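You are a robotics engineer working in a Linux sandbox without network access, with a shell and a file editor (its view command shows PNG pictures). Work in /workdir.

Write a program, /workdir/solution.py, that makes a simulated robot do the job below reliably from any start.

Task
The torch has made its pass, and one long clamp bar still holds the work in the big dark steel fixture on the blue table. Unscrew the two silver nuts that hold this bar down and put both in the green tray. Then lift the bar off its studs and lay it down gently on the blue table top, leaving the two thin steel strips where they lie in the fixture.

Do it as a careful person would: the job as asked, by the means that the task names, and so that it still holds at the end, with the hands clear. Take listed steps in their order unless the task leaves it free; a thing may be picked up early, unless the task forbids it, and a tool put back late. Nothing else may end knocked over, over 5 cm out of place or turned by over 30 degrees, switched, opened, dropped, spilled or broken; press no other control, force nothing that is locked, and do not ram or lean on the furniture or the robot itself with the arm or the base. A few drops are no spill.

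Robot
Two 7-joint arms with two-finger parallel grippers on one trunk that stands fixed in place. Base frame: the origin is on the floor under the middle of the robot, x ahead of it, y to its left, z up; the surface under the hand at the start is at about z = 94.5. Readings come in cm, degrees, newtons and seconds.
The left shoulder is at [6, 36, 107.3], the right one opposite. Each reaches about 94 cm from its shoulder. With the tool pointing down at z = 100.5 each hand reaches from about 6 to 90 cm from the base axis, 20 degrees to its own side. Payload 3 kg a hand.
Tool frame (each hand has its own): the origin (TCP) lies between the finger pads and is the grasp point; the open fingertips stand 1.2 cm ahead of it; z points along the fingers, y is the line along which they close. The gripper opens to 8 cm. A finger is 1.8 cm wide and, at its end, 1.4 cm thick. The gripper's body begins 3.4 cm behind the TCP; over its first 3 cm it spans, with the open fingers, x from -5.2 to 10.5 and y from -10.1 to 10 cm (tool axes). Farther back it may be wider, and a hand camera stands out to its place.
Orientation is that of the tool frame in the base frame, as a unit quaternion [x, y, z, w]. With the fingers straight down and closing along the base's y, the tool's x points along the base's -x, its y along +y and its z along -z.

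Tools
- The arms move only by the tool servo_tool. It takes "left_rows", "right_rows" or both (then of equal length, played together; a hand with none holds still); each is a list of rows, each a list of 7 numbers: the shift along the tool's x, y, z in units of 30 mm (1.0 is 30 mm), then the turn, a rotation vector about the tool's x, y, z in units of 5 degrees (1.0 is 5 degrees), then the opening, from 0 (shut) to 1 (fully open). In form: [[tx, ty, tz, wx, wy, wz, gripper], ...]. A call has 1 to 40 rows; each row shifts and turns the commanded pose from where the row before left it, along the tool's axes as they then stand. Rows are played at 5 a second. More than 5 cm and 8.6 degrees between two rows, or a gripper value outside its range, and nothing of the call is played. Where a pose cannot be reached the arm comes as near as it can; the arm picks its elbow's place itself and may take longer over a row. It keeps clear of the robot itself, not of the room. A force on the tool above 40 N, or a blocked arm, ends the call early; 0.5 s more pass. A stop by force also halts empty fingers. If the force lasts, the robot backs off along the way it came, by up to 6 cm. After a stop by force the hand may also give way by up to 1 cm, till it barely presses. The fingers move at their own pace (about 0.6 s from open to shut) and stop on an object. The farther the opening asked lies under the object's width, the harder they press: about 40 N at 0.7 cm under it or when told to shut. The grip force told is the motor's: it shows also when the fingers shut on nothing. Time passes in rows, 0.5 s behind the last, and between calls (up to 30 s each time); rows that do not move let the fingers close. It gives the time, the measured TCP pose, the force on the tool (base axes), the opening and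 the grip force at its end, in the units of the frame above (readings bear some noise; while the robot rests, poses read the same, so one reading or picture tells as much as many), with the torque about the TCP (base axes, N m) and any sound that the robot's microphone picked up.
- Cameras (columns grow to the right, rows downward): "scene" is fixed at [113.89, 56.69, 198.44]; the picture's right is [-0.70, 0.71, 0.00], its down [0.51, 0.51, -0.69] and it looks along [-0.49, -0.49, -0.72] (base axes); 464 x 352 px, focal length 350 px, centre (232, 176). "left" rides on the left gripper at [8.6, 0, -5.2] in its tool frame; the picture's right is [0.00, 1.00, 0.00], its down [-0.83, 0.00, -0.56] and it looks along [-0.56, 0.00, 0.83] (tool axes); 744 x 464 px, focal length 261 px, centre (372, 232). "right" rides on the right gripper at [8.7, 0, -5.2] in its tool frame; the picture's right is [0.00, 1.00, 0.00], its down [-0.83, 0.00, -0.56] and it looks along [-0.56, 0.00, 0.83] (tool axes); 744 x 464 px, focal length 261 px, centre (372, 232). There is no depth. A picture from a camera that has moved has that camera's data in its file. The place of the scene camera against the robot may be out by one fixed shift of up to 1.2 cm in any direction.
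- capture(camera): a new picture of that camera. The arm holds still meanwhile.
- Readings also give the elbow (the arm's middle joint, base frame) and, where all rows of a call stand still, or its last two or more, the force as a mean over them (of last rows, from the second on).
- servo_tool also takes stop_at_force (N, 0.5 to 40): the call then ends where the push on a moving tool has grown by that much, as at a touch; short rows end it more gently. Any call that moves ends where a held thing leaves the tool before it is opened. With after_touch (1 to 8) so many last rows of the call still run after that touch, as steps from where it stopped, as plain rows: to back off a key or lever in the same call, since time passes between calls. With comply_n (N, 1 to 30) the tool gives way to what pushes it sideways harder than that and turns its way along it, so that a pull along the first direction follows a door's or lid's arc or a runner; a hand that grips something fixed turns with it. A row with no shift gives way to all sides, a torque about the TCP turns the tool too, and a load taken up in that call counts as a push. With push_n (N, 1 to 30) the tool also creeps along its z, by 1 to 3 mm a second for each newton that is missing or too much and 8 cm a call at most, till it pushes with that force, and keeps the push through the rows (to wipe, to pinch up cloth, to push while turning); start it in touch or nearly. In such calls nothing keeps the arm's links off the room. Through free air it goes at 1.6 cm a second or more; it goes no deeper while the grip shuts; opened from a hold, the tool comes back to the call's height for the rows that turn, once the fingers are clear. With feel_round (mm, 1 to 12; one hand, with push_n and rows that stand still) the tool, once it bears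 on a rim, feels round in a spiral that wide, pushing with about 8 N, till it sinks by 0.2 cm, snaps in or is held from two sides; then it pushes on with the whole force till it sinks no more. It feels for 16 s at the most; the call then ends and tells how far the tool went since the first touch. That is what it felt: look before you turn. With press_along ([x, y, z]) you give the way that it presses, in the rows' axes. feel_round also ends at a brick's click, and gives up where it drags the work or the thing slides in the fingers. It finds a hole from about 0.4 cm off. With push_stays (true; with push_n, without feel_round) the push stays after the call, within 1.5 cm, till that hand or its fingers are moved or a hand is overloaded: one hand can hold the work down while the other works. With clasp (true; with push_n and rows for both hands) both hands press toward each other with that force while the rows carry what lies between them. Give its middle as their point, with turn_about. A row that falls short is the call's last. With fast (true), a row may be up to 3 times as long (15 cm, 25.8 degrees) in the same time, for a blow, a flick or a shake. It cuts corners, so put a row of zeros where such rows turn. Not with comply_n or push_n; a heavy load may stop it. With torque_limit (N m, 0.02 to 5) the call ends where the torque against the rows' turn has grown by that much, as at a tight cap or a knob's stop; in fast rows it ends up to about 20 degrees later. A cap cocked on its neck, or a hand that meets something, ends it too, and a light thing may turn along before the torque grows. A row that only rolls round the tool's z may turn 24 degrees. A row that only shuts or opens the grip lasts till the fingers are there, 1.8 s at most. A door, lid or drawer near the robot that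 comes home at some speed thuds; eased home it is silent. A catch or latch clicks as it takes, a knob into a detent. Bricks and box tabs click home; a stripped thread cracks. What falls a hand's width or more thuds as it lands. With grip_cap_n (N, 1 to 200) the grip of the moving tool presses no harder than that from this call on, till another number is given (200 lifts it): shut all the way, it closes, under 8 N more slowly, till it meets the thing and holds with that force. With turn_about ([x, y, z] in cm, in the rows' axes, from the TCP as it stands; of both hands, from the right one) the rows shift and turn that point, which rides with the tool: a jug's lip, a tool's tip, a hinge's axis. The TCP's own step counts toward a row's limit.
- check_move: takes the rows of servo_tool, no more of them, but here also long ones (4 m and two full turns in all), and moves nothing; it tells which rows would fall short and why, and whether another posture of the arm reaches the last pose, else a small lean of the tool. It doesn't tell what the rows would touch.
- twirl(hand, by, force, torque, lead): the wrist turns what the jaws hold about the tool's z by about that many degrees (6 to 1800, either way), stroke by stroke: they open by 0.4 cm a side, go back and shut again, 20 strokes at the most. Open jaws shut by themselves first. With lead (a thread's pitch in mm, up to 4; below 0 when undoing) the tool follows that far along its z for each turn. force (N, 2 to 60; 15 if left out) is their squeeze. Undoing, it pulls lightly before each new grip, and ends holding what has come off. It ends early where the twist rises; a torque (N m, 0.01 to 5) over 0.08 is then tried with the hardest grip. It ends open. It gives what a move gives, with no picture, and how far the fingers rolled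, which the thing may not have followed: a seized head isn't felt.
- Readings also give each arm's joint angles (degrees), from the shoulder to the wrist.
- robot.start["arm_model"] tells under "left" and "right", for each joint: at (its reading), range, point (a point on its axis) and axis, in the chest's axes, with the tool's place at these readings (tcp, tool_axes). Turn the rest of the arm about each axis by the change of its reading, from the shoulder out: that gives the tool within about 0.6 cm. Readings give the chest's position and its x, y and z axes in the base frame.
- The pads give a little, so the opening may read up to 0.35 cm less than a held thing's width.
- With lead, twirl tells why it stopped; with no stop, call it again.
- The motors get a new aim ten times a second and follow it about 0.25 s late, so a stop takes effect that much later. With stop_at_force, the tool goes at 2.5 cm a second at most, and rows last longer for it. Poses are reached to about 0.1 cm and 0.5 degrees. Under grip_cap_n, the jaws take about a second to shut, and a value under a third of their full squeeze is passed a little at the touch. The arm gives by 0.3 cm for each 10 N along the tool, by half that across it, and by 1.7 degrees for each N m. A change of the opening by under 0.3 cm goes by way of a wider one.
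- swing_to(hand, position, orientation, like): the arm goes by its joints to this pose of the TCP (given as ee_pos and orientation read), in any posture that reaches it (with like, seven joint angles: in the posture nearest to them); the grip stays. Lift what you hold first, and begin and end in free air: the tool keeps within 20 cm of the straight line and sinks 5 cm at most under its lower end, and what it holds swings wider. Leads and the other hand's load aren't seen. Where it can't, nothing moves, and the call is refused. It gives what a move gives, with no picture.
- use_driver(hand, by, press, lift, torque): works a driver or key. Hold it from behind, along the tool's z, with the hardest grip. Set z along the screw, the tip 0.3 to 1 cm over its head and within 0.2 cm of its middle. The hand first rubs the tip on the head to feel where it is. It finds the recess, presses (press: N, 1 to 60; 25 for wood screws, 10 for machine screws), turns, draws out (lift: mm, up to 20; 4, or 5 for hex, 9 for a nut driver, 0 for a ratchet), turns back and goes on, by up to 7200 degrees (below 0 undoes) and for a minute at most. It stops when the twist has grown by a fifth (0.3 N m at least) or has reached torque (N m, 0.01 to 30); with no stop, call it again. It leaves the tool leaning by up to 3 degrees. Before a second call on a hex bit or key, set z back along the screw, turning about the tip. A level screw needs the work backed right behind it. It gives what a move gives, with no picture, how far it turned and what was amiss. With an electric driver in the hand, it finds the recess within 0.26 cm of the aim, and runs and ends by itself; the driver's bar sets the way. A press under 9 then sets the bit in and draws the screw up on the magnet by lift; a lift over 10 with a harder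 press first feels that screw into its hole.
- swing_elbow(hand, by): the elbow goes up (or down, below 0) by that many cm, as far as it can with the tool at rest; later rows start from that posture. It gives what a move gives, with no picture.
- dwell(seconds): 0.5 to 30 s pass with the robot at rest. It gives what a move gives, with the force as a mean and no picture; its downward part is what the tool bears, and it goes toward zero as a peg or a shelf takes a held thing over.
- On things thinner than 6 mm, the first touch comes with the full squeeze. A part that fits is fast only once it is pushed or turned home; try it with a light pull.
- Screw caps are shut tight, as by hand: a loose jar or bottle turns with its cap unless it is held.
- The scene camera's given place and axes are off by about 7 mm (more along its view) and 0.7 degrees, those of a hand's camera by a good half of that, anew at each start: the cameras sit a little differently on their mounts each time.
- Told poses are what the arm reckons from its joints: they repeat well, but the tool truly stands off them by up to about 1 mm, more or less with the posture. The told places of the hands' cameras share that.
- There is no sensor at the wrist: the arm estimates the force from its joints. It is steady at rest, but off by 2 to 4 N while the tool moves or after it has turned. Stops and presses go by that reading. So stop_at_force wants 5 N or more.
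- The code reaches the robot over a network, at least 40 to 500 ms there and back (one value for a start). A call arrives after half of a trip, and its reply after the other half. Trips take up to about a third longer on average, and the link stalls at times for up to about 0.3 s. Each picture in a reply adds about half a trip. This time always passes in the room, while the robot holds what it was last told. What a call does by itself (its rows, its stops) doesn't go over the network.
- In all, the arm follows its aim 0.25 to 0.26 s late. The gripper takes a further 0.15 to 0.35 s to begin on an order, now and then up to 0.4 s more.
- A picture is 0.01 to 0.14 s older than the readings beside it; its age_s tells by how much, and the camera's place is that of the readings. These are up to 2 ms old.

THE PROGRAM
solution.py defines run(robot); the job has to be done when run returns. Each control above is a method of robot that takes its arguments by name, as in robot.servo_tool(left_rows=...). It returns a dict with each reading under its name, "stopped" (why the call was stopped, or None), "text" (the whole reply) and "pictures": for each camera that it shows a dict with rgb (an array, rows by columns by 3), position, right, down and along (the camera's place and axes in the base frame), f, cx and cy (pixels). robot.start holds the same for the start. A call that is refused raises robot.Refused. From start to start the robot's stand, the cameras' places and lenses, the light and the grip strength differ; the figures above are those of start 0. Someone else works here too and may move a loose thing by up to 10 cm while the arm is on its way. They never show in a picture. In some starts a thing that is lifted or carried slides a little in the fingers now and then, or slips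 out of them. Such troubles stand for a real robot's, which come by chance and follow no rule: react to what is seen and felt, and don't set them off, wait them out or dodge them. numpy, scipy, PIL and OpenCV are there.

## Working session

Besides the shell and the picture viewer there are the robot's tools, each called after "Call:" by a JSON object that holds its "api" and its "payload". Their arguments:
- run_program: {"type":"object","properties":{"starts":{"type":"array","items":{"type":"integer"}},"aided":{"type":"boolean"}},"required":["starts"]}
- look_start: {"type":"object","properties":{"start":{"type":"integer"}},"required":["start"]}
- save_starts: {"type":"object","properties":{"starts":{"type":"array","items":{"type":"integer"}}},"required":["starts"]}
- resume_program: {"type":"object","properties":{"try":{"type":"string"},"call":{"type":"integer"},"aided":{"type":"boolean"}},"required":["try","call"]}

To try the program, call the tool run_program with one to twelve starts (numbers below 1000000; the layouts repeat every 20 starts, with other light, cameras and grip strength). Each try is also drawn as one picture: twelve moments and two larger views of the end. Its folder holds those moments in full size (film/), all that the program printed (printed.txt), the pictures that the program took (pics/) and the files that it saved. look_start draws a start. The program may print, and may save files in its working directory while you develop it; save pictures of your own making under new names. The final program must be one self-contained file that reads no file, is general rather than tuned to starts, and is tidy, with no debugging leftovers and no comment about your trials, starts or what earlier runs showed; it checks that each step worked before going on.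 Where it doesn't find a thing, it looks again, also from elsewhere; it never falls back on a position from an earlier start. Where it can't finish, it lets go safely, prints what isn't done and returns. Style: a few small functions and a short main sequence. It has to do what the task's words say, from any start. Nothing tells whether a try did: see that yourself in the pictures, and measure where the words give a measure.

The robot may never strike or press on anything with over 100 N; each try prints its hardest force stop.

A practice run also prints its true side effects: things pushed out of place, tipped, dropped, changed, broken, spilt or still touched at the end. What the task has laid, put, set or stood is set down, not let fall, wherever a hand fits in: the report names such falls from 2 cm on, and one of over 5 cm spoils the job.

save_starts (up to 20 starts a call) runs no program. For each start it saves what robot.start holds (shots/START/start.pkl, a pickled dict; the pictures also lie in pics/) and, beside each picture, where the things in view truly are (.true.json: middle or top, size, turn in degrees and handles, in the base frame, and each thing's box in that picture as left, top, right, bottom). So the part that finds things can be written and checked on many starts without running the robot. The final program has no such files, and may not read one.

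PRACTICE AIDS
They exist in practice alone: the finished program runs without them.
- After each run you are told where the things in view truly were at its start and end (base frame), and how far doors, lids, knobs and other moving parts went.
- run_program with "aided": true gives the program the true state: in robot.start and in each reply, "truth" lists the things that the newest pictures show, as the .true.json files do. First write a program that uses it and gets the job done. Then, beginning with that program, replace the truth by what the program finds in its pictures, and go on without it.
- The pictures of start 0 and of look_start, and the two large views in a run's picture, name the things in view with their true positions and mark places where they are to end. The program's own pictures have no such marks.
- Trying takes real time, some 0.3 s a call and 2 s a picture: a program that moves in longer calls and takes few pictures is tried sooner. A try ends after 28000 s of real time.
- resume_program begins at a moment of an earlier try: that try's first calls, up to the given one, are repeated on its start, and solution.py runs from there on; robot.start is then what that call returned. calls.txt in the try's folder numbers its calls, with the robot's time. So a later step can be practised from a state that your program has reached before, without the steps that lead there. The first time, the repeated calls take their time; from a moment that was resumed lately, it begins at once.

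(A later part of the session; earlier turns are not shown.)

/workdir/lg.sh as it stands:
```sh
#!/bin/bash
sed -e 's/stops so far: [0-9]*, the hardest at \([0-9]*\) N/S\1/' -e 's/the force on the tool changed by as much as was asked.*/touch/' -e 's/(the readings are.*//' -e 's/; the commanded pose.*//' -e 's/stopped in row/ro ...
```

```bash
cd /workdir && for s in 53 54; do echo == $s; ./lg.sh 030_start$s | grep -n -B3 -A2 -i "S4[0-9]" | head -14; done; echo; cat runs/030_start55/printed.txt | head -20
```

```text
== 53
182-144 r t956 [32.8, -12.05, 112.5] 90 j7 -73 e134 F[-0.2, 0.7, -1.3] gap 0.0 17  
183-145 l t957 [32.73, 13.77, 103.71] -90 j7 -48 e138 F[-2.5, 3.1, 2.1] gap 0.0 17  
184-145 r t957 [32.85, -12.3, 103.76] 90 j7 -74 e135 F[-1.4, 1.3, -0.6] gap 0.0 17  
185:146 l t964 [32.71, 13.78, 96.67] -90 j7 -49 e139 F[-0.7, -1.5, 4.8] gap 0.0 17 T S40 | row 30 (right hand): the force on the tool passed its limit at 40 N 
186:146 r t964 [32.89, -12.24, 96.78] 90 j7 -75 e136 F[1.0, 0.1, 1.2] gap 1.41 0 T S40 | row 30 (right hand): the force on the tool passed its limit at 40 N 
187:147 r t965 [32.89, -12.23, 96.79] 90 j7 -75 e136 F[1.0, 0.8, 0.6] gap 0.0 0  S40
188:148 l t966 [32.69, 13.78, 96.67] -90 j7 -49 e139 F[-0.6, 0.2, -1.1] gap 0.0 17 T S40 | row 2 (right hand): touch
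189:148 r t966 [32.89, -12.22, 96.77] 90 j7 -75 e136 F[1.9, -1.4, 0.2] gap 0.0 0 T S40 | row 2 (right hand): touch
190:149 l t968 [32.66, 13.81, 112.51] -90 j7 -49 e137 F[0.5, 0.3, -2.1] gap 0.0 17  S40
191:149 r t968 [32.88, -12.26, 112.49] 90 j7 -73 e134 F[1.4, 0.3, -1.2] gap 0.0 0  S40
== 54
195-153 r t949 [37.5, -7.17, 112.51] 90 j7 -75 e134 F[0.8, 0.4, 1.2] gap 0.0 32  
196-154 l t950 [37.35, 18.88, 103.64] -89 j7 -56 e138 F[0.3, 0.1, -0.3] gap 0.0 20  
197-154 r t950 [37.56, -7.14, 103.7] 90 j7 -76 e134 F[0.9, -0.3, 0.8] gap 0.0 32  
198:155 l t957 [37.39, 18.92, 96.88] -89 j7 -56 e139 F[-1.5, -1.8, 1.0] gap 0.0 20 T S40 | row 30 (right hand): the force on the tool passed its limit at 40 N 
199:155 r t957 [37.63, -7.11, 96.72] 91 j7 -77 e135 F[-1.0, 0.4, 0.0] gap 1.42 1 T S40 | row 30 (right hand): the force on the tool passed its limit at 40 N 
200:156 r t958 [37.63, -7.11, 96.72] 91 j7 -77 e135 F[-0.7, 1.6, -1.5] gap 0.0 0  S40
201:157 l t959 [37.35, 18.91, 96.73] -89 j7 -56 e139 F[0.9, -0.1, 0.0] gap 0.0 20 T S40 | row 3 (right hand): touch
202:157 r t959 [37.63, -7.1, 96.72] 91 j7 -77 e135 F[1.6, -1.4, 2.4] gap 0.0 0 T S40 | row 3 (right hand): touch
203:158 l t961 [37.38, 18.9, 112.57] -89 j7 -56 e138 F[2.8, 1.3, 0.0] gap 0.0 20  S40
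204:158 r t961 [37.65, -7.17, 112.55] 91 j7 -76 e134 F[0.2, -1.6, 0.2] gap 0.0 0  S40

Looking again: the nut slipped or was held up on its way
```

Call:
{"api": "run_program", "payload": {"starts": [56,57,58,59,60,61,62,63,64,65,66,67], "aided": false}}

```text
start 56: the program ran to its end; ended at 987 s after 157 calls; force stops 1, the hardest at 40 N; side effects: none; picture: runs/031_start56/film.png
truly, at the start (base frame, cm): steel clamping fixture middle [62.6, 5.8, 97.6], turned -90.0 degrees; clamp bar middle [57.6, 5.8, 97.8], turned -90.0 degrees; blue table top [63.0, 5.0, 94.5], turned -90.0 degrees; steel coupon middle [58.8, 5.8, 97.1], turned -90.0 degrees; steel coupon middle [66.4, 5.8, 97.1], turned -90.0 degrees; flange nut middle [57.6, -13.0, 99.0], turned -90.0 degrees; flange nut middle [57.6, 24.6, 99.0], turned -90.0 degrees; green finished work tray middle [45.5, -38.0, 96.5], turned -90.0 degrees; cover glass drawer middle [64.0, 56.5, 104.7], slid to -0.0 (shut 0.0, open 8.2); red weld button middle [80.9, 52.6, 108.8], slid to -0.0 (shut 0.0, open 0.5); jig bolt middle [91.2, 1.7, 97.4], turned -90.0 degrees
truly, at the end (base frame, cm): steel clamping fixture middle [62.6, 5.8, 97.6], turned -90.0 degrees; clamp bar middle [37.9, 6.0, 95.0], turned -91.0 degrees; blue table top [63.0, 5.0, 94.5], turned -90.0 degrees; steel coupon middle [58.8, 5.8, 97.1], turned -90.0 degrees; steel coupon middle [66.4, 5.8, 97.1], turned -90.0 degrees; flange nut middle [45.4, -33.8, 95.6], turned -73.0 degrees; green finished work tray middle [45.5, -38.0, 96.5], turned -90.0 degrees; flange nut middle [45.6, -42.0, 95.6], turned 150.0 degrees
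truly, parts that move: cover glass drawer slides from 0 (shut) to 82 (open) mm: -0 at the start, -0 to -0 on the way, -0 at the end; red weld button slides from 0 (shut) to 5 (open) mm: -0 at the start, -0 to -0 on the way, -0 at the end

start 57: the program ran to its end; ended at 1093 s after 218 calls; force stops 0; side effects: none; picture: runs/031_start57/film.png
truly, at the start (base frame, cm): steel clamping fixture middle [57.6, 0.8, 97.6], turned -90.0 degrees; clamp bar middle [52.6, 0.8, 97.8], turned -90.0 degrees; blue table top [58.0, 0.0, 94.5], turned -90.0 degrees; steel coupon middle [53.8, 0.8, 97.1], turned -90.0 degrees; steel coupon middle [61.4, 0.8, 97.1], turned -90.0 degrees; flange nut middle [52.6, -18.0, 99.0], turned -90.0 degrees; flange nut middle [52.6, 19.6, 99.0], turned -90.0 degrees; green finished work tray middle [40.5, -43.0, 96.5], turned -90.0 degrees; cover glass drawer middle [59.0, 51.4, 104.7], slid to -0.0 (shut 0.0, open 8.2); red weld button middle [75.9, 47.6, 108.8], slid to -0.0 (shut 0.0, open 0.5)
truly, at the end (base frame, cm): steel clamping fixture middle [57.6, 0.8, 97.6], turned -90.0 degrees; clamp bar middle [32.4, 0.8, 95.0], turned -89.0 degrees; blue table top [58.0, 0.0, 94.5], turned -90.0 degrees; steel coupon middle [53.8, 0.8, 97.1], turned -90.0 degrees; steel coupon middle [61.4, 0.8, 97.1], turned -90.0 degrees; flange nut middle [40.7, -39.2, 95.6], turned -30.0 degrees; green finished work tray middle [40.5, -43.0, 96.5], turned -90.0 degrees; flange nut middle [40.4, -47.1, 95.6], turned 150.0 degrees
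truly, parts that move: cover glass drawer slides from 0 (shut) to 82 (open) mm: -0 at the start, -0 to -0 on the way, -0 at the end; red weld button slides from 0 (shut) to 5 (open) mm: -0 at the start, -0 to -0 on the way, -0 at the end
Looking again: the nut slipped or was held up on its way
Trying again: the bar slipped or was held up on its way

start 58: the program ran to its end; ended at 992 s after 179 calls; force stops 1, the hardest at 40 N; side effects: none; picture: runs/031_start58/film.png
truly, at the start (base frame, cm): steel clamping fixture middle [62.6, 5.8, 97.6], turned -90.0 degrees; clamp bar middle [57.6, 5.8, 97.8], turned -90.0 degrees; blue table top [63.0, 5.0, 94.5], turned -90.0 degrees; steel coupon middle [58.8, 5.8, 97.1], turned -90.0 degrees; steel coupon middle [66.4, 5.8, 97.1], turned -90.0 degrees; flange nut middle [57.6, 24.6, 99.0], turned -90.0 degrees; flange nut middle [57.6, -13.0, 99.0], turned -90.0 degrees; cover glass drawer middle [64.0, 56.4, 104.7], slid to -0.0 (shut 0.0, open 8.2); red weld button middle [80.9, 52.5, 108.8], slid to -0.0 (shut 0.0, open 0.5); green finished work tray middle [45.5, -38.0, 96.5], turned -90.0 degrees
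truly, at the end (base frame, cm): steel clamping fixture middle [62.6, 5.8, 97.6], turned -90.0 degrees; clamp bar middle [37.3, 5.7, 95.0], turned -90.0 degrees; blue table top [63.0, 5.0, 94.5], turned -90.0 degrees; steel coupon middle [58.8, 5.8, 97.1], turned -90.0 degrees; steel coupon middle [66.4, 5.8, 97.1], turned -90.0 degrees; flange nut middle [45.3, -33.8, 95.6], turned -120.0 degrees; green finished work tray middle [45.5, -38.0, 96.5], turned -90.0 degrees; flange nut middle [45.0, -41.8, 95.6], turned 150.0 degrees
truly, parts that move: cover glass drawer slides from 0 (shut) to 82 (open) mm: -0 at the start, -0 to -0 on the way, -0 at the end; red weld button slides from 0 (shut) to 5 (open) mm: -0 at the start, -0 to -0 on the way, -0 at the end
Looking again: the nut did not come off

start 59: the program ran to its end; ended at 988 s after 178 calls; force stops 0; side effects: none; picture: runs/031_start59/film.png
truly, at the start (base frame, cm): steel clamping fixture middle [62.6, 5.8, 97.6], turned -90.0 degrees; clamp bar middle [57.6, 5.8, 97.8], turned -90.0 degrees; blue table top [63.0, 5.0, 94.5], turned -90.0 degrees; steel coupon middle [58.8, 5.8, 97.1], turned -90.0 degrees; steel coupon middle [66.4, 5.8, 97.1], turned -90.0 degrees; flange nut middle [57.6, 24.6, 99.0], turned -90.0 degrees; flange nut middle [57.6, -13.0, 99.0], turned -90.0 degrees; cover glass drawer middle [64.0, 56.4, 104.7], slid to -0.0 (shut 0.0, open 8.2); red weld button middle [80.9, 52.5, 108.8], slid to -0.0 (shut 0.0, open 0.5); green finished work tray middle [45.5, -38.0, 96.5], turned -90.0 degrees; laser welding torch middle [87.9, 58.3, 105.8], turned -99.0 degrees
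truly, at the end (base frame, cm): steel clamping fixture middle [62.6, 5.8, 97.6], turned -90.0 degrees; clamp bar middle [37.4, 5.9, 95.0], turned -90.0 degrees; blue table top [63.0, 5.0, 94.5], turned -90.0 degrees; steel coupon middle [58.8, 5.8, 97.1], turned -90.0 degrees; steel coupon middle [66.4, 5.8, 97.1], turned -90.0 degrees; flange nut middle [45.0, -33.7, 95.6], turned -60.0 degrees; green finished work tray middle [45.5, -38.0, 96.5], turned -90.0 degrees; flange nut middle [44.7, -41.6, 95.6], turned 150.0 degrees
truly, parts that move: cover glass drawer slides from 0 (shut) to 82 (open) mm: -0 at the start, -0 to -0 on the way, -0 at the end; red weld button slides from 0 (shut) to 5 (open) mm: -0 at the start, -0 to -0 on the way, -0 at the end
Trying again: the bar slipped or was held up on its way

start 60: the program ran to its end; ended at 1009 s after 157 calls; force stops 0; side effects: none; picture: runs/031_start60/film.png
truly, at the start (base frame, cm): steel clamping fixture middle [62.6, 0.8, 97.6], turned -90.0 degrees; clamp bar middle [57.6, 0.8, 97.8], turned -90.0 degrees; blue table top [63.0, 0.0, 94.5], turned -90.0 degrees; steel coupon middle [58.8, 0.8, 97.1], turned -90.0 degrees; steel coupon middle [66.4, 0.8, 97.1], turned -90.0 degrees; flange nut middle [57.6, -18.0, 99.0], turned -90.0 degrees; flange nut middle [57.6, 19.6, 99.0], turned -90.0 degrees; cover glass drawer middle [64.0, 51.4, 104.7], slid to -0.0 (shut 0.0, open 8.2); green finished work tray middle [45.5, -43.0, 96.5], turned -90.0 degrees; jig bolt middle [91.2, -3.3, 97.4], turned -90.0 degrees; red weld button middle [80.9, 47.5, 108.8], slid to -0.0 (shut 0.0, open 0.5)
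truly, at the end (base frame, cm): steel clamping fixture middle [62.6, 0.8, 97.6], turned -90.0 degrees; clamp bar middle [37.8, 0.9, 95.0], turned -90.0 degrees; blue table top [63.0, 0.0, 94.5], turned -90.0 degrees; steel coupon middle [58.8, 0.8, 97.1], turned -90.0 degrees; steel coupon middle [66.4, 0.8, 97.1], turned -90.0 degrees; flange nut middle [44.9, -38.5, 95.6], turned -29.0 degrees; green finished work tray middle [45.5, -43.0, 96.5], turned -90.0 degrees; flange nut middle [44.7, -46.5, 95.6], turned 150.0 degrees
truly, parts that move: cover glass drawer slides from 0 (shut) to 82 (open) mm: -0 at the start, -0 to -0 on the way, -0 at the end; red weld button slides from 0 (shut) to 5 (open) mm: -0 at the start, -0 to -0 on the way, -0 at the end

start 61: the program ran to its end; ended at 956 s after 148 calls; force stops 0; side effects: none; picture: runs/031_start61/film.png
truly, at the start (base frame, cm): steel clamping fixture middle [57.6, 0.8, 97.6], turned -90.0 degrees; clamp bar middle [52.6, 0.8, 97.8], turned -90.0 degrees; blue table top [58.0, 0.0, 94.5], turned -90.0 degrees; steel coupon middle [53.8, 0.8, 97.1], turned -90.0 degrees; steel coupon middle [61.4, 0.8, 97.1], turned -90.0 degrees; flange nut middle [52.6, -18.0, 99.0], turned -90.0 degrees; flange nut middle [52.6, 19.6, 99.0], turned -90.0 degrees; cover glass drawer middle [59.0, 51.5, 104.7], slid to -0.0 (shut 0.0, open 8.2); green finished work tray middle [40.5, -43.0, 96.5], turned -90.0 degrees; red weld button middle [75.9, 47.6, 108.8], slid to -0.0 (shut 0.0, open 0.5); jig bolt middle [86.2, -3.3, 97.4], turned -90.0 degrees; laser welding torch middle [82.9, 53.3, 105.8], turned -99.0 degrees
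truly, at the end (base frame, cm): steel clamping fixture middle [57.6, 0.8, 97.6], turned -90.0 degrees; clamp bar middle [32.3, 0.8, 95.0], turned -90.0 degrees; blue table top [58.0, 0.0, 94.5], turned -90.0 degrees; steel coupon middle [53.8, 0.8, 97.1], turned -90.0 degrees; steel coupon middle [61.4, 0.8, 97.1], turned -90.0 degrees; flange nut middle [40.1, -38.7, 95.6], turned -60.0 degrees; green finished work tray middle [40.5, -43.0, 96.5], turned -90.0 degrees; flange nut middle [40.1, -46.6, 95.6], turned 150.0 degrees
truly, parts that move: cover glass drawer slides from 0 (shut) to 82 (open) mm: -0 at the start, -0 to -0 on the way, -0 at the end; red weld button slides from 0 (shut) to 5 (open) mm: -0 at the start, -0 to -0 on the way, -0 at the end

start 62: the program ran to its end; ended at 951 s after 158 calls; force stops 0; side effects: none; picture: runs/031_start62/film.png
truly, at the start (base frame, cm): steel clamping fixture middle [62.6, 5.8, 97.6], turned -90.0 degrees; clamp bar middle [57.6, 5.8, 97.8], turned -90.0 degrees; blue table top [63.0, 5.0, 94.5], turned -90.0 degrees; steel coupon middle [58.8, 5.8, 97.1], turned -90.0 degrees; steel coupon middle [66.4, 5.8, 97.1], turned -90.0 degrees; flange nut middle [57.6, 24.6, 99.0], turned -90.0 degrees; flange nut middle [57.6, -13.0, 99.0], turned -90.0 degrees; cover glass drawer middle [64.0, 56.4, 104.7], slid to -0.0 (shut 0.0, open 8.2); red weld button middle [80.9, 52.5, 108.8], slid to -0.0 (shut 0.0, open 0.5); green finished work tray middle [45.5, -38.0, 96.5], turned -90.0 degrees; laser welding torch middle [87.9, 58.3, 105.8], turned -99.0 degrees; jig bolt middle [91.2, 1.7, 97.4], turned -90.0 degrees
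truly, at the end (base frame, cm): steel clamping fixture middle [62.6, 5.8, 97.6], turned -90.0 degrees; clamp bar middle [37.6, 5.7, 95.0], turned -91.0 degrees; blue table top [63.0, 5.0, 94.5], turned -90.0 degrees; steel coupon middle [58.8, 5.8, 97.1], turned -90.0 degrees; steel coupon middle [66.4, 5.8, 97.1], turned -90.0 degrees; flange nut middle [45.0, -33.8, 95.6], turned -91.0 degrees; green finished work tray middle [45.5, -38.0, 96.5], turned -90.0 degrees; flange nut middle [44.9, -41.9, 95.6], turned 150.0 degrees
truly, parts that move: cover glass drawer slides from 0 (shut) to 82 (open) mm: -0 at the start, -0 to -0 on the way, -0 at the end; red weld button slides from 0 (shut) to 5 (open) mm: -0 at the start, -0 to -0 on the way, -0 at the end

start 63: the program ran to its end; ended at 1062 s after 178 calls; force stops 1, the hardest at 40 N; side effects: none; picture: runs/031_start63/film.png
truly, at the start (base frame, cm): steel clamping fixture middle [62.6, 0.8, 97.6], turned -90.0 degrees; clamp bar middle [57.6, 0.8, 97.8], turned -90.0 degrees; blue table top [63.0, 0.0, 94.5], turned -90.0 degrees; steel coupon middle [58.8, 0.8, 97.1], turned -90.0 degrees; steel coupon middle [66.4, 0.8, 97.1], turned -90.0 degrees; flange nut middle [57.6, -18.0, 99.0], turned -90.0 degrees; flange nut middle [57.6, 19.6, 99.0], turned -90.0 degrees; cover glass drawer middle [64.0, 51.4, 104.7], slid to -0.0 (shut 0.0, open 8.2); green finished work tray middle [45.5, -43.0, 96.5], turned -90.0 degrees; red weld button middle [80.9, 47.5, 108.8], slid to -0.0 (shut 0.0, open 0.5); jig bolt middle [91.2, -3.3, 97.4], turned -90.0 degrees; laser welding torch middle [87.9, 53.3, 105.8], turned -99.0 degrees
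truly, at the end (base frame, cm): steel clamping fixture middle [62.6, 0.8, 97.6], turned -90.0 degrees; clamp bar middle [37.7, 0.5, 95.0], turned -90.0 degrees; blue table top [63.0, 0.0, 94.5], turned -90.0 degrees; steel coupon middle [58.8, 0.8, 97.1], turned -90.0 degrees; steel coupon middle [66.4, 0.8, 97.1], turned -90.0 degrees; flange nut middle [45.9, -39.1, 95.6], turned -30.0 degrees; green finished work tray middle [45.5, -43.0, 96.5], turned -90.0 degrees; flange nut middle [45.3, -47.1, 95.6], turned 150.0 degrees
truly, parts that move: cover glass drawer slides from 0 (shut) to 82 (open) mm: -0 at the start, -0 to -0 on the way, -0 at the end; red weld button slides from 0 (shut) to 5 (open) mm: -0 at the start, -0 to -0 on the way, -0 at the end
Trying again: the bar slipped or was held up on its way

start 64: the program ran to its end; ended at 936 s after 142 calls; force stops 0; side effects: none; picture: runs/031_start64/film.png
truly, at the start (base frame, cm): steel clamping fixture middle [57.6, 0.8, 97.6], turned -90.0 degrees; clamp bar middle [52.6, 0.8, 97.8], turned -90.0 degrees; blue table top [58.0, 0.0, 94.5], turned -90.0 degrees; steel coupon middle [53.8, 0.8, 97.1], turned -90.0 degrees; steel coupon middle [61.4, 0.8, 97.1], turned -90.0 degrees; flange nut middle [52.6, 19.6, 99.0], turned -90.0 degrees; flange nut middle [52.6, -18.0, 99.0], turned -90.0 degrees; cover glass drawer middle [59.0, 51.4, 104.7], slid to -0.0 (shut 0.0, open 8.2); red weld button middle [75.9, 47.6, 108.8], slid to -0.0 (shut 0.0, open 0.5); green finished work tray middle [40.5, -43.0, 96.5], turned -90.0 degrees; laser welding torch middle [82.9, 53.3, 105.8], turned -99.0 degrees
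truly, at the end (base frame, cm): steel clamping fixture middle [57.6, 0.8, 97.6], turned -90.0 degrees; clamp bar middle [32.6, 0.8, 95.0], turned -90.0 degrees; blue table top [58.0, 0.0, 94.5], turned -90.0 degrees; steel coupon middle [53.8, 0.8, 97.1], turned -90.0 degrees; steel coupon middle [61.4, 0.8, 97.1], turned -90.0 degrees; flange nut middle [40.9, -39.1, 95.6], turned -65.0 degrees; green finished work tray middle [40.5, -43.0, 96.5], turned -90.0 degrees; flange nut middle [40.5, -47.3, 95.6], turned 151.0 degrees
truly, parts that move: cover glass drawer slides from 0 (shut) to 82 (open) mm: -0 at the start, -0 to -0 on the way, -0 at the end; red weld button slides from 0 (shut) to 5 (open) mm: -0 at the start, -0 to -0 on the way, -0 at the end
Looking again: the nut slipped or was held up on its way

start 65: the program ran to its end; ended at 949 s after 152 calls; force stops 0; side effects: none; picture: runs/031_start65/film.png
truly, at the start (base frame, cm): steel clamping fixture middle [62.6, 5.8, 97.6], turned -90.0 degrees; clamp bar middle [57.6, 5.8, 97.8], turned -90.0 degrees; blue table top [63.0, 5.0, 94.5], turned -90.0 degrees; steel coupon middle [58.8, 5.8, 97.1], turned -90.0 degrees; steel coupon middle [66.4, 5.8, 97.1], turned -90.0 degrees; flange nut middle [57.6, 24.6, 99.0], turned -90.0 degrees; flange nut middle [57.6, -13.0, 99.0], turned -90.0 degrees; cover glass drawer middle [64.0, 56.4, 104.7], slid to -0.0 (shut 0.0, open 8.2); red weld button middle [80.9, 52.5, 108.8], slid to -0.0 (shut 0.0, open 0.5); green finished work tray middle [45.5, -38.0, 96.5], turned -90.0 degrees; laser welding torch middle [87.9, 58.3, 105.8], turned -99.0 degrees; jig bolt middle [91.2, 9.9, 97.4], turned -90.0 degrees
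truly, at the end (base frame, cm): steel clamping fixture middle [62.6, 5.8, 97.6], turned -90.0 degrees; clamp bar middle [37.6, 5.7, 95.0], turned -90.0 degrees; blue table top [63.0, 5.0, 94.5], turned -90.0 degrees; steel coupon middle [58.8, 5.8, 97.1], turned -90.0 degrees; steel coupon middle [66.4, 5.8, 97.1], turned -90.0 degrees; flange nut middle [45.6, -33.8, 95.6], turned 30.0 degrees; green finished work tray middle [45.5, -38.0, 96.5], turned -90.0 degrees; flange nut middle [45.2, -41.9, 95.6], turned 150.0 degrees
truly, parts that move: cover glass drawer slides from 0 (shut) to 82 (open) mm: -0 at the start, -0 to -0 on the way, -0 at the end; red weld button slides from 0 (shut) to 5 (open) mm: -0 at the start, -0 to -0 on the way, -0 at the end
Looking again: the nut slipped or was held up on its way

start 66: the program ran to its end; ended at 1002 s after 156 calls; force stops 0; side effects: none; picture: runs/031_start66/film.png
truly, at the start (base frame, cm): steel clamping fixture middle [62.6, 0.8, 97.6], turned -90.0 degrees; clamp bar middle [57.6, 0.8, 97.8], turned -90.0 degrees; blue table top [63.0, 0.0, 94.5], turned -90.0 degrees; steel coupon middle [58.8, 0.8, 97.1], turned -90.0 degrees; steel coupon middle [66.4, 0.8, 97.1], turned -90.0 degrees; flange nut middle [57.6, -18.0, 99.0], turned -90.0 degrees; flange nut middle [57.6, 19.6, 99.0], turned -90.0 degrees; jig bolt middle [91.2, -3.3, 97.4], turned -90.0 degrees; green finished work tray middle [45.5, -43.0, 96.5], turned -90.0 degrees; cover glass drawer middle [64.0, 51.4, 104.7], slid to -0.0 (shut 0.0, open 8.2); curved steel piece middle [93.8, 0.8, 97.4], turned -90.0 degrees; square steel workpiece middle [93.1, 0.8, 95.8], turned -90.0 degrees; jig bolt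 middle [91.2, 4.9, 97.4], turned -90.0 degrees; jig bolt middle [96.8, -1.8, 97.4], turned -90.0 degrees; red weld button middle [80.9, 47.5, 108.8], slid to -0.0 (shut 0.0, open 0.5)
truly, at the end (base frame, cm): steel clamping fixture middle [62.6, 0.8, 97.6], turned -90.0 degrees; clamp bar middle [37.3, 0.8, 95.0], turned -90.0 degrees; blue table top [63.0, 0.0, 94.5], turned -90.0 degrees; steel coupon middle [58.8, 0.8, 97.1], turned -90.0 degrees; steel coupon middle [66.4, 0.8, 97.1], turned -90.0 degrees; flange nut middle [46.0, -39.1, 95.6], turned -30.0 degrees; green finished work tray middle [45.5, -43.0, 96.5], turned -90.0 degrees; flange nut middle [45.4, -46.9, 95.6], turned 150.0 degrees
truly, parts that move: cover glass drawer slides from 0 (shut) to 82 (open) mm: -0 at the start, -0 to -0 on the way, -0 at the end; red weld button slides from 0 (shut) to 5 (open) mm: -0 at the start, -0 to -0 on the way, -0 at the end

start 67: the program ran to its end; ended at 1010 s after 149 calls; force stops 0; side effects: none; picture: runs/031_start67/film.png
truly, at the start (base frame, cm): steel clamping fixture middle [57.6, 0.8, 97.6], turned -90.0 degrees; clamp bar middle [52.6, 0.8, 97.8], turned -90.0 degrees; blue table top [58.0, 0.0, 94.5], turned -90.0 degrees; steel coupon middle [53.8, 0.8, 97.1], turned -90.0 degrees; steel coupon middle [61.4, 0.8, 97.1], turned -90.0 degrees; flange nut middle [52.6, -18.0, 99.0], turned -90.0 degrees; flange nut middle [52.6, 19.6, 99.0], turned -90.0 degrees; red weld button middle [75.9, 47.6, 108.8], slid to -0.0 (shut 0.0, open 0.5); cover glass drawer middle [59.0, 51.4, 104.7], slid to -0.0 (shut 0.0, open 8.2); green finished work tray middle [40.5, -43.0, 96.5], turned -90.0 degrees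; laser welding torch middle [82.9, 53.3, 105.8], turned -99.0 degrees; jig bolt middle [86.2, 4.9, 97.4], turned -90.0 degrees; jig bolt middle [86.2, -3.3, 97.4], turned -90.0 degrees
truly, at the end (base frame, cm): steel clamping fixture middle [57.6, 0.8, 97.6], turned -90.0 degrees; clamp bar middle [32.3, 0.9, 95.0], turned -90.0 degrees; blue table top [58.0, 0.0, 94.5], turned -90.0 degrees; steel coupon middle [53.8, 0.8, 97.1], turned -90.0 degrees; steel coupon middle [61.4, 0.8, 97.1], turned -90.0 degrees; flange nut middle [40.4, -38.8, 95.6], turned -59.0 degrees; green finished work tray middle [40.5, -43.0, 96.5], turned -90.0 degrees; flange nut middle [40.4, -46.8, 95.6], turned 150.0 degrees
truly, parts that move: red weld button slides from 0 (shut) to 5 (open) mm: -0 at the start, -0 to -0 on the way, -0 at the end; cover glass drawer slides from 0 (shut) to 82 (open) mm: -0 at the start, -0 to -0 on the way, -0 at the end
```

View /workdir/runs/031_start57/film.png

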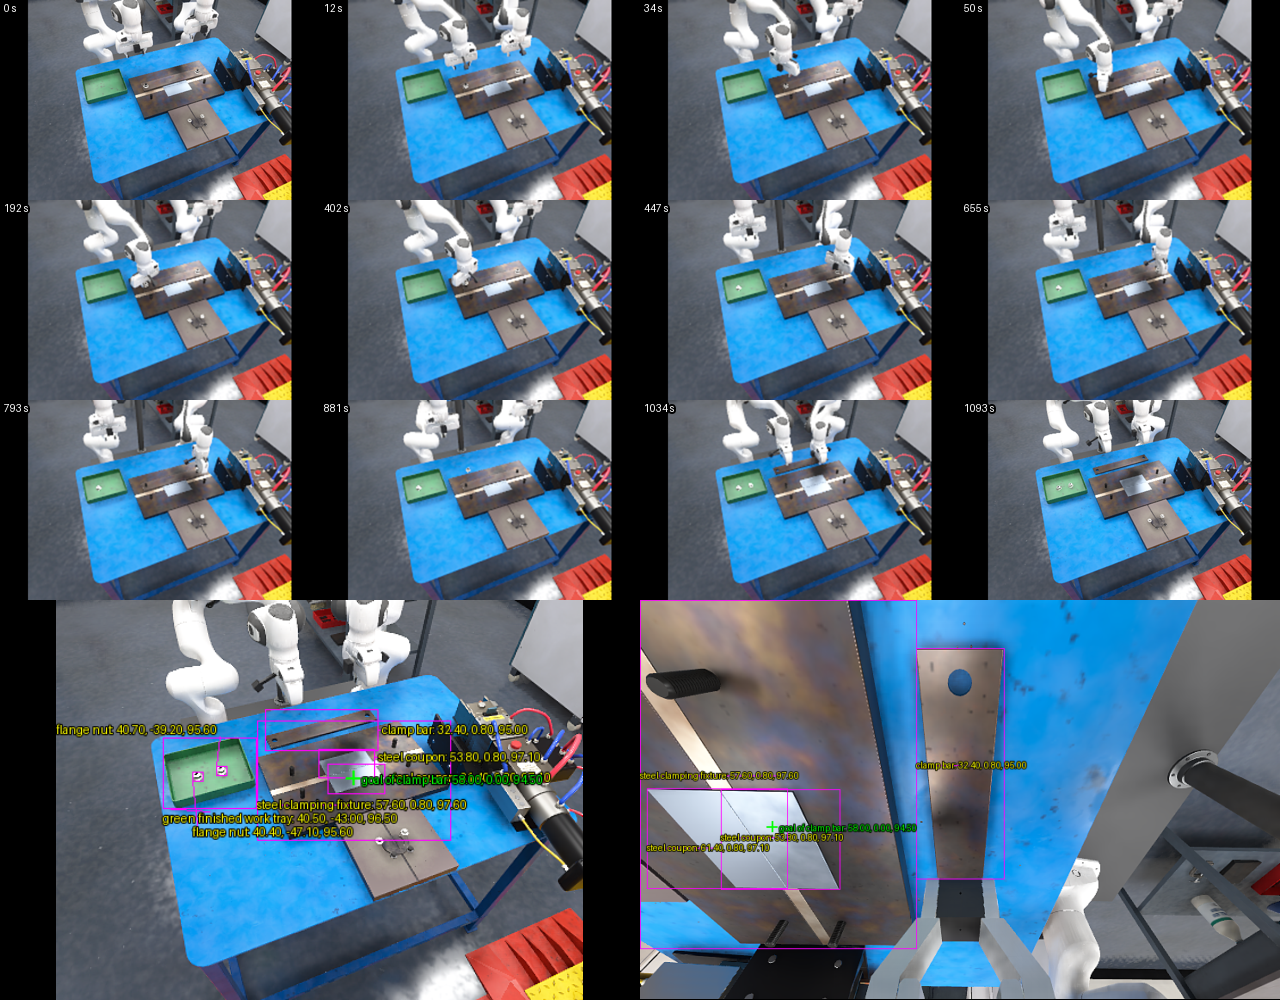

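View /workdir/runs/031_start63/film.png

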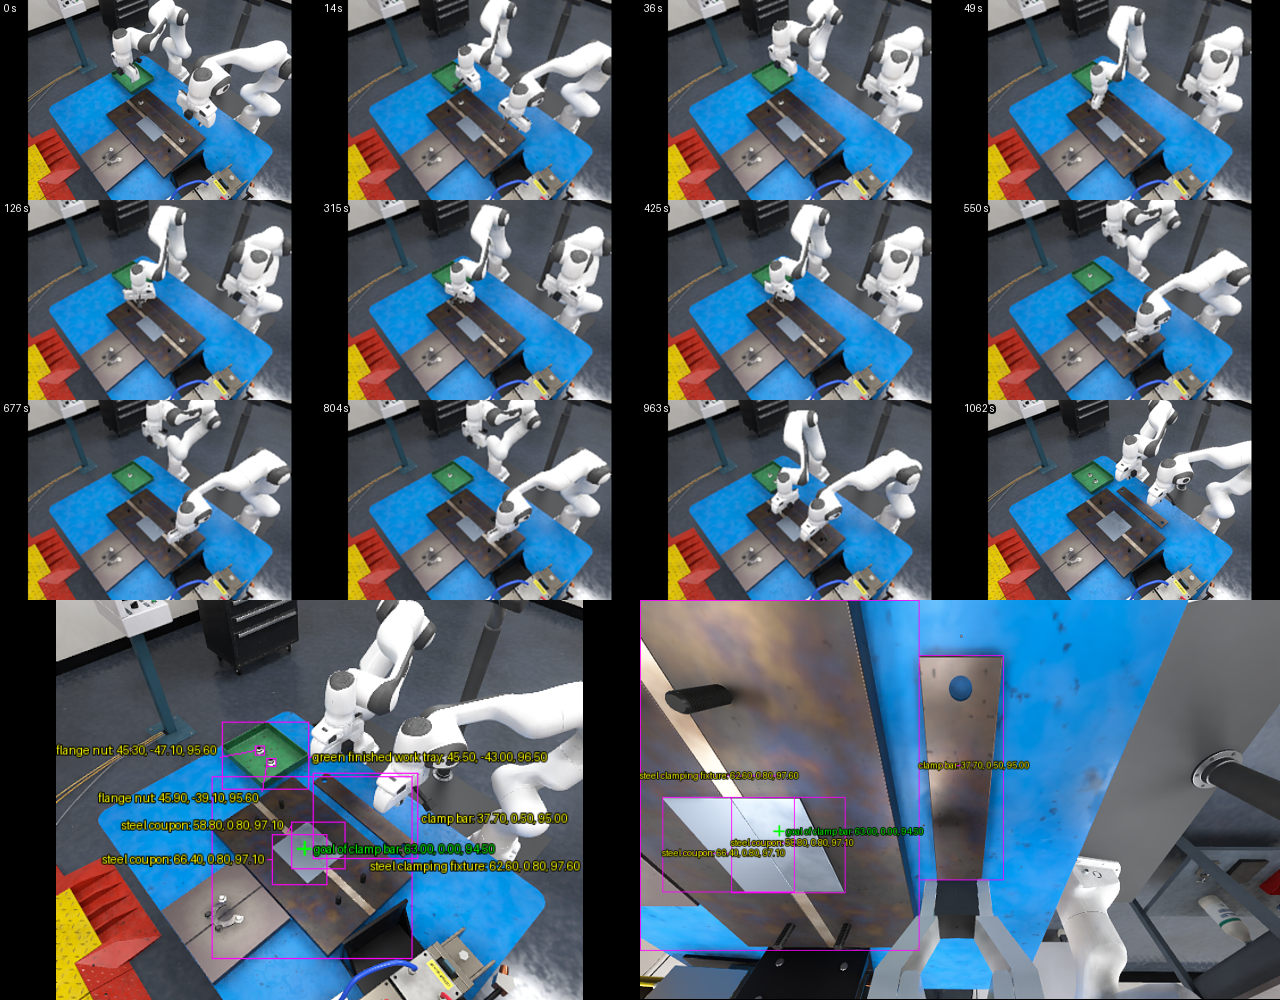

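```bash
cd /workdir && cmp solution.py core.py && cmp solution.py runs/031_start67/solution.py && echo "same file" ; grep -nE "open\(|pickle|truth|imwrite|\.save|import " solution.py; for s in $(seq 56 67); do echo "$s: $(tr '\n' '|' < runs/031_start$s/printed.txt)"; done; head -5 runs/031_start57/calls.txt | cut -c1-250
```

```text
same file
7:import itertools
9:import cv2
10:import numpy as np
11:from numpy.linalg import norm
12:from scipy.spatial.transform import Rotation
56: 
57: Looking again: the nut slipped or was held up on its way|Trying again: the bar slipped or was held up on its way|
58: Looking again: the nut did not come off|
59: Trying again: the bar slipped or was held up on its way|
60: 
61: 
62: 
63: Trying again: the bar slipped or was held up on its way|
64: Looking again: the nut slipped or was held up on its way|
65: Looking again: the nut slipped or was held up on its way|
66: 
67: 
1 0.9 s servo_tool
2 2.3 s servo_tool
3 2.5 s capture
4 3.0 s capture
5 5.2 s servo_tool
```

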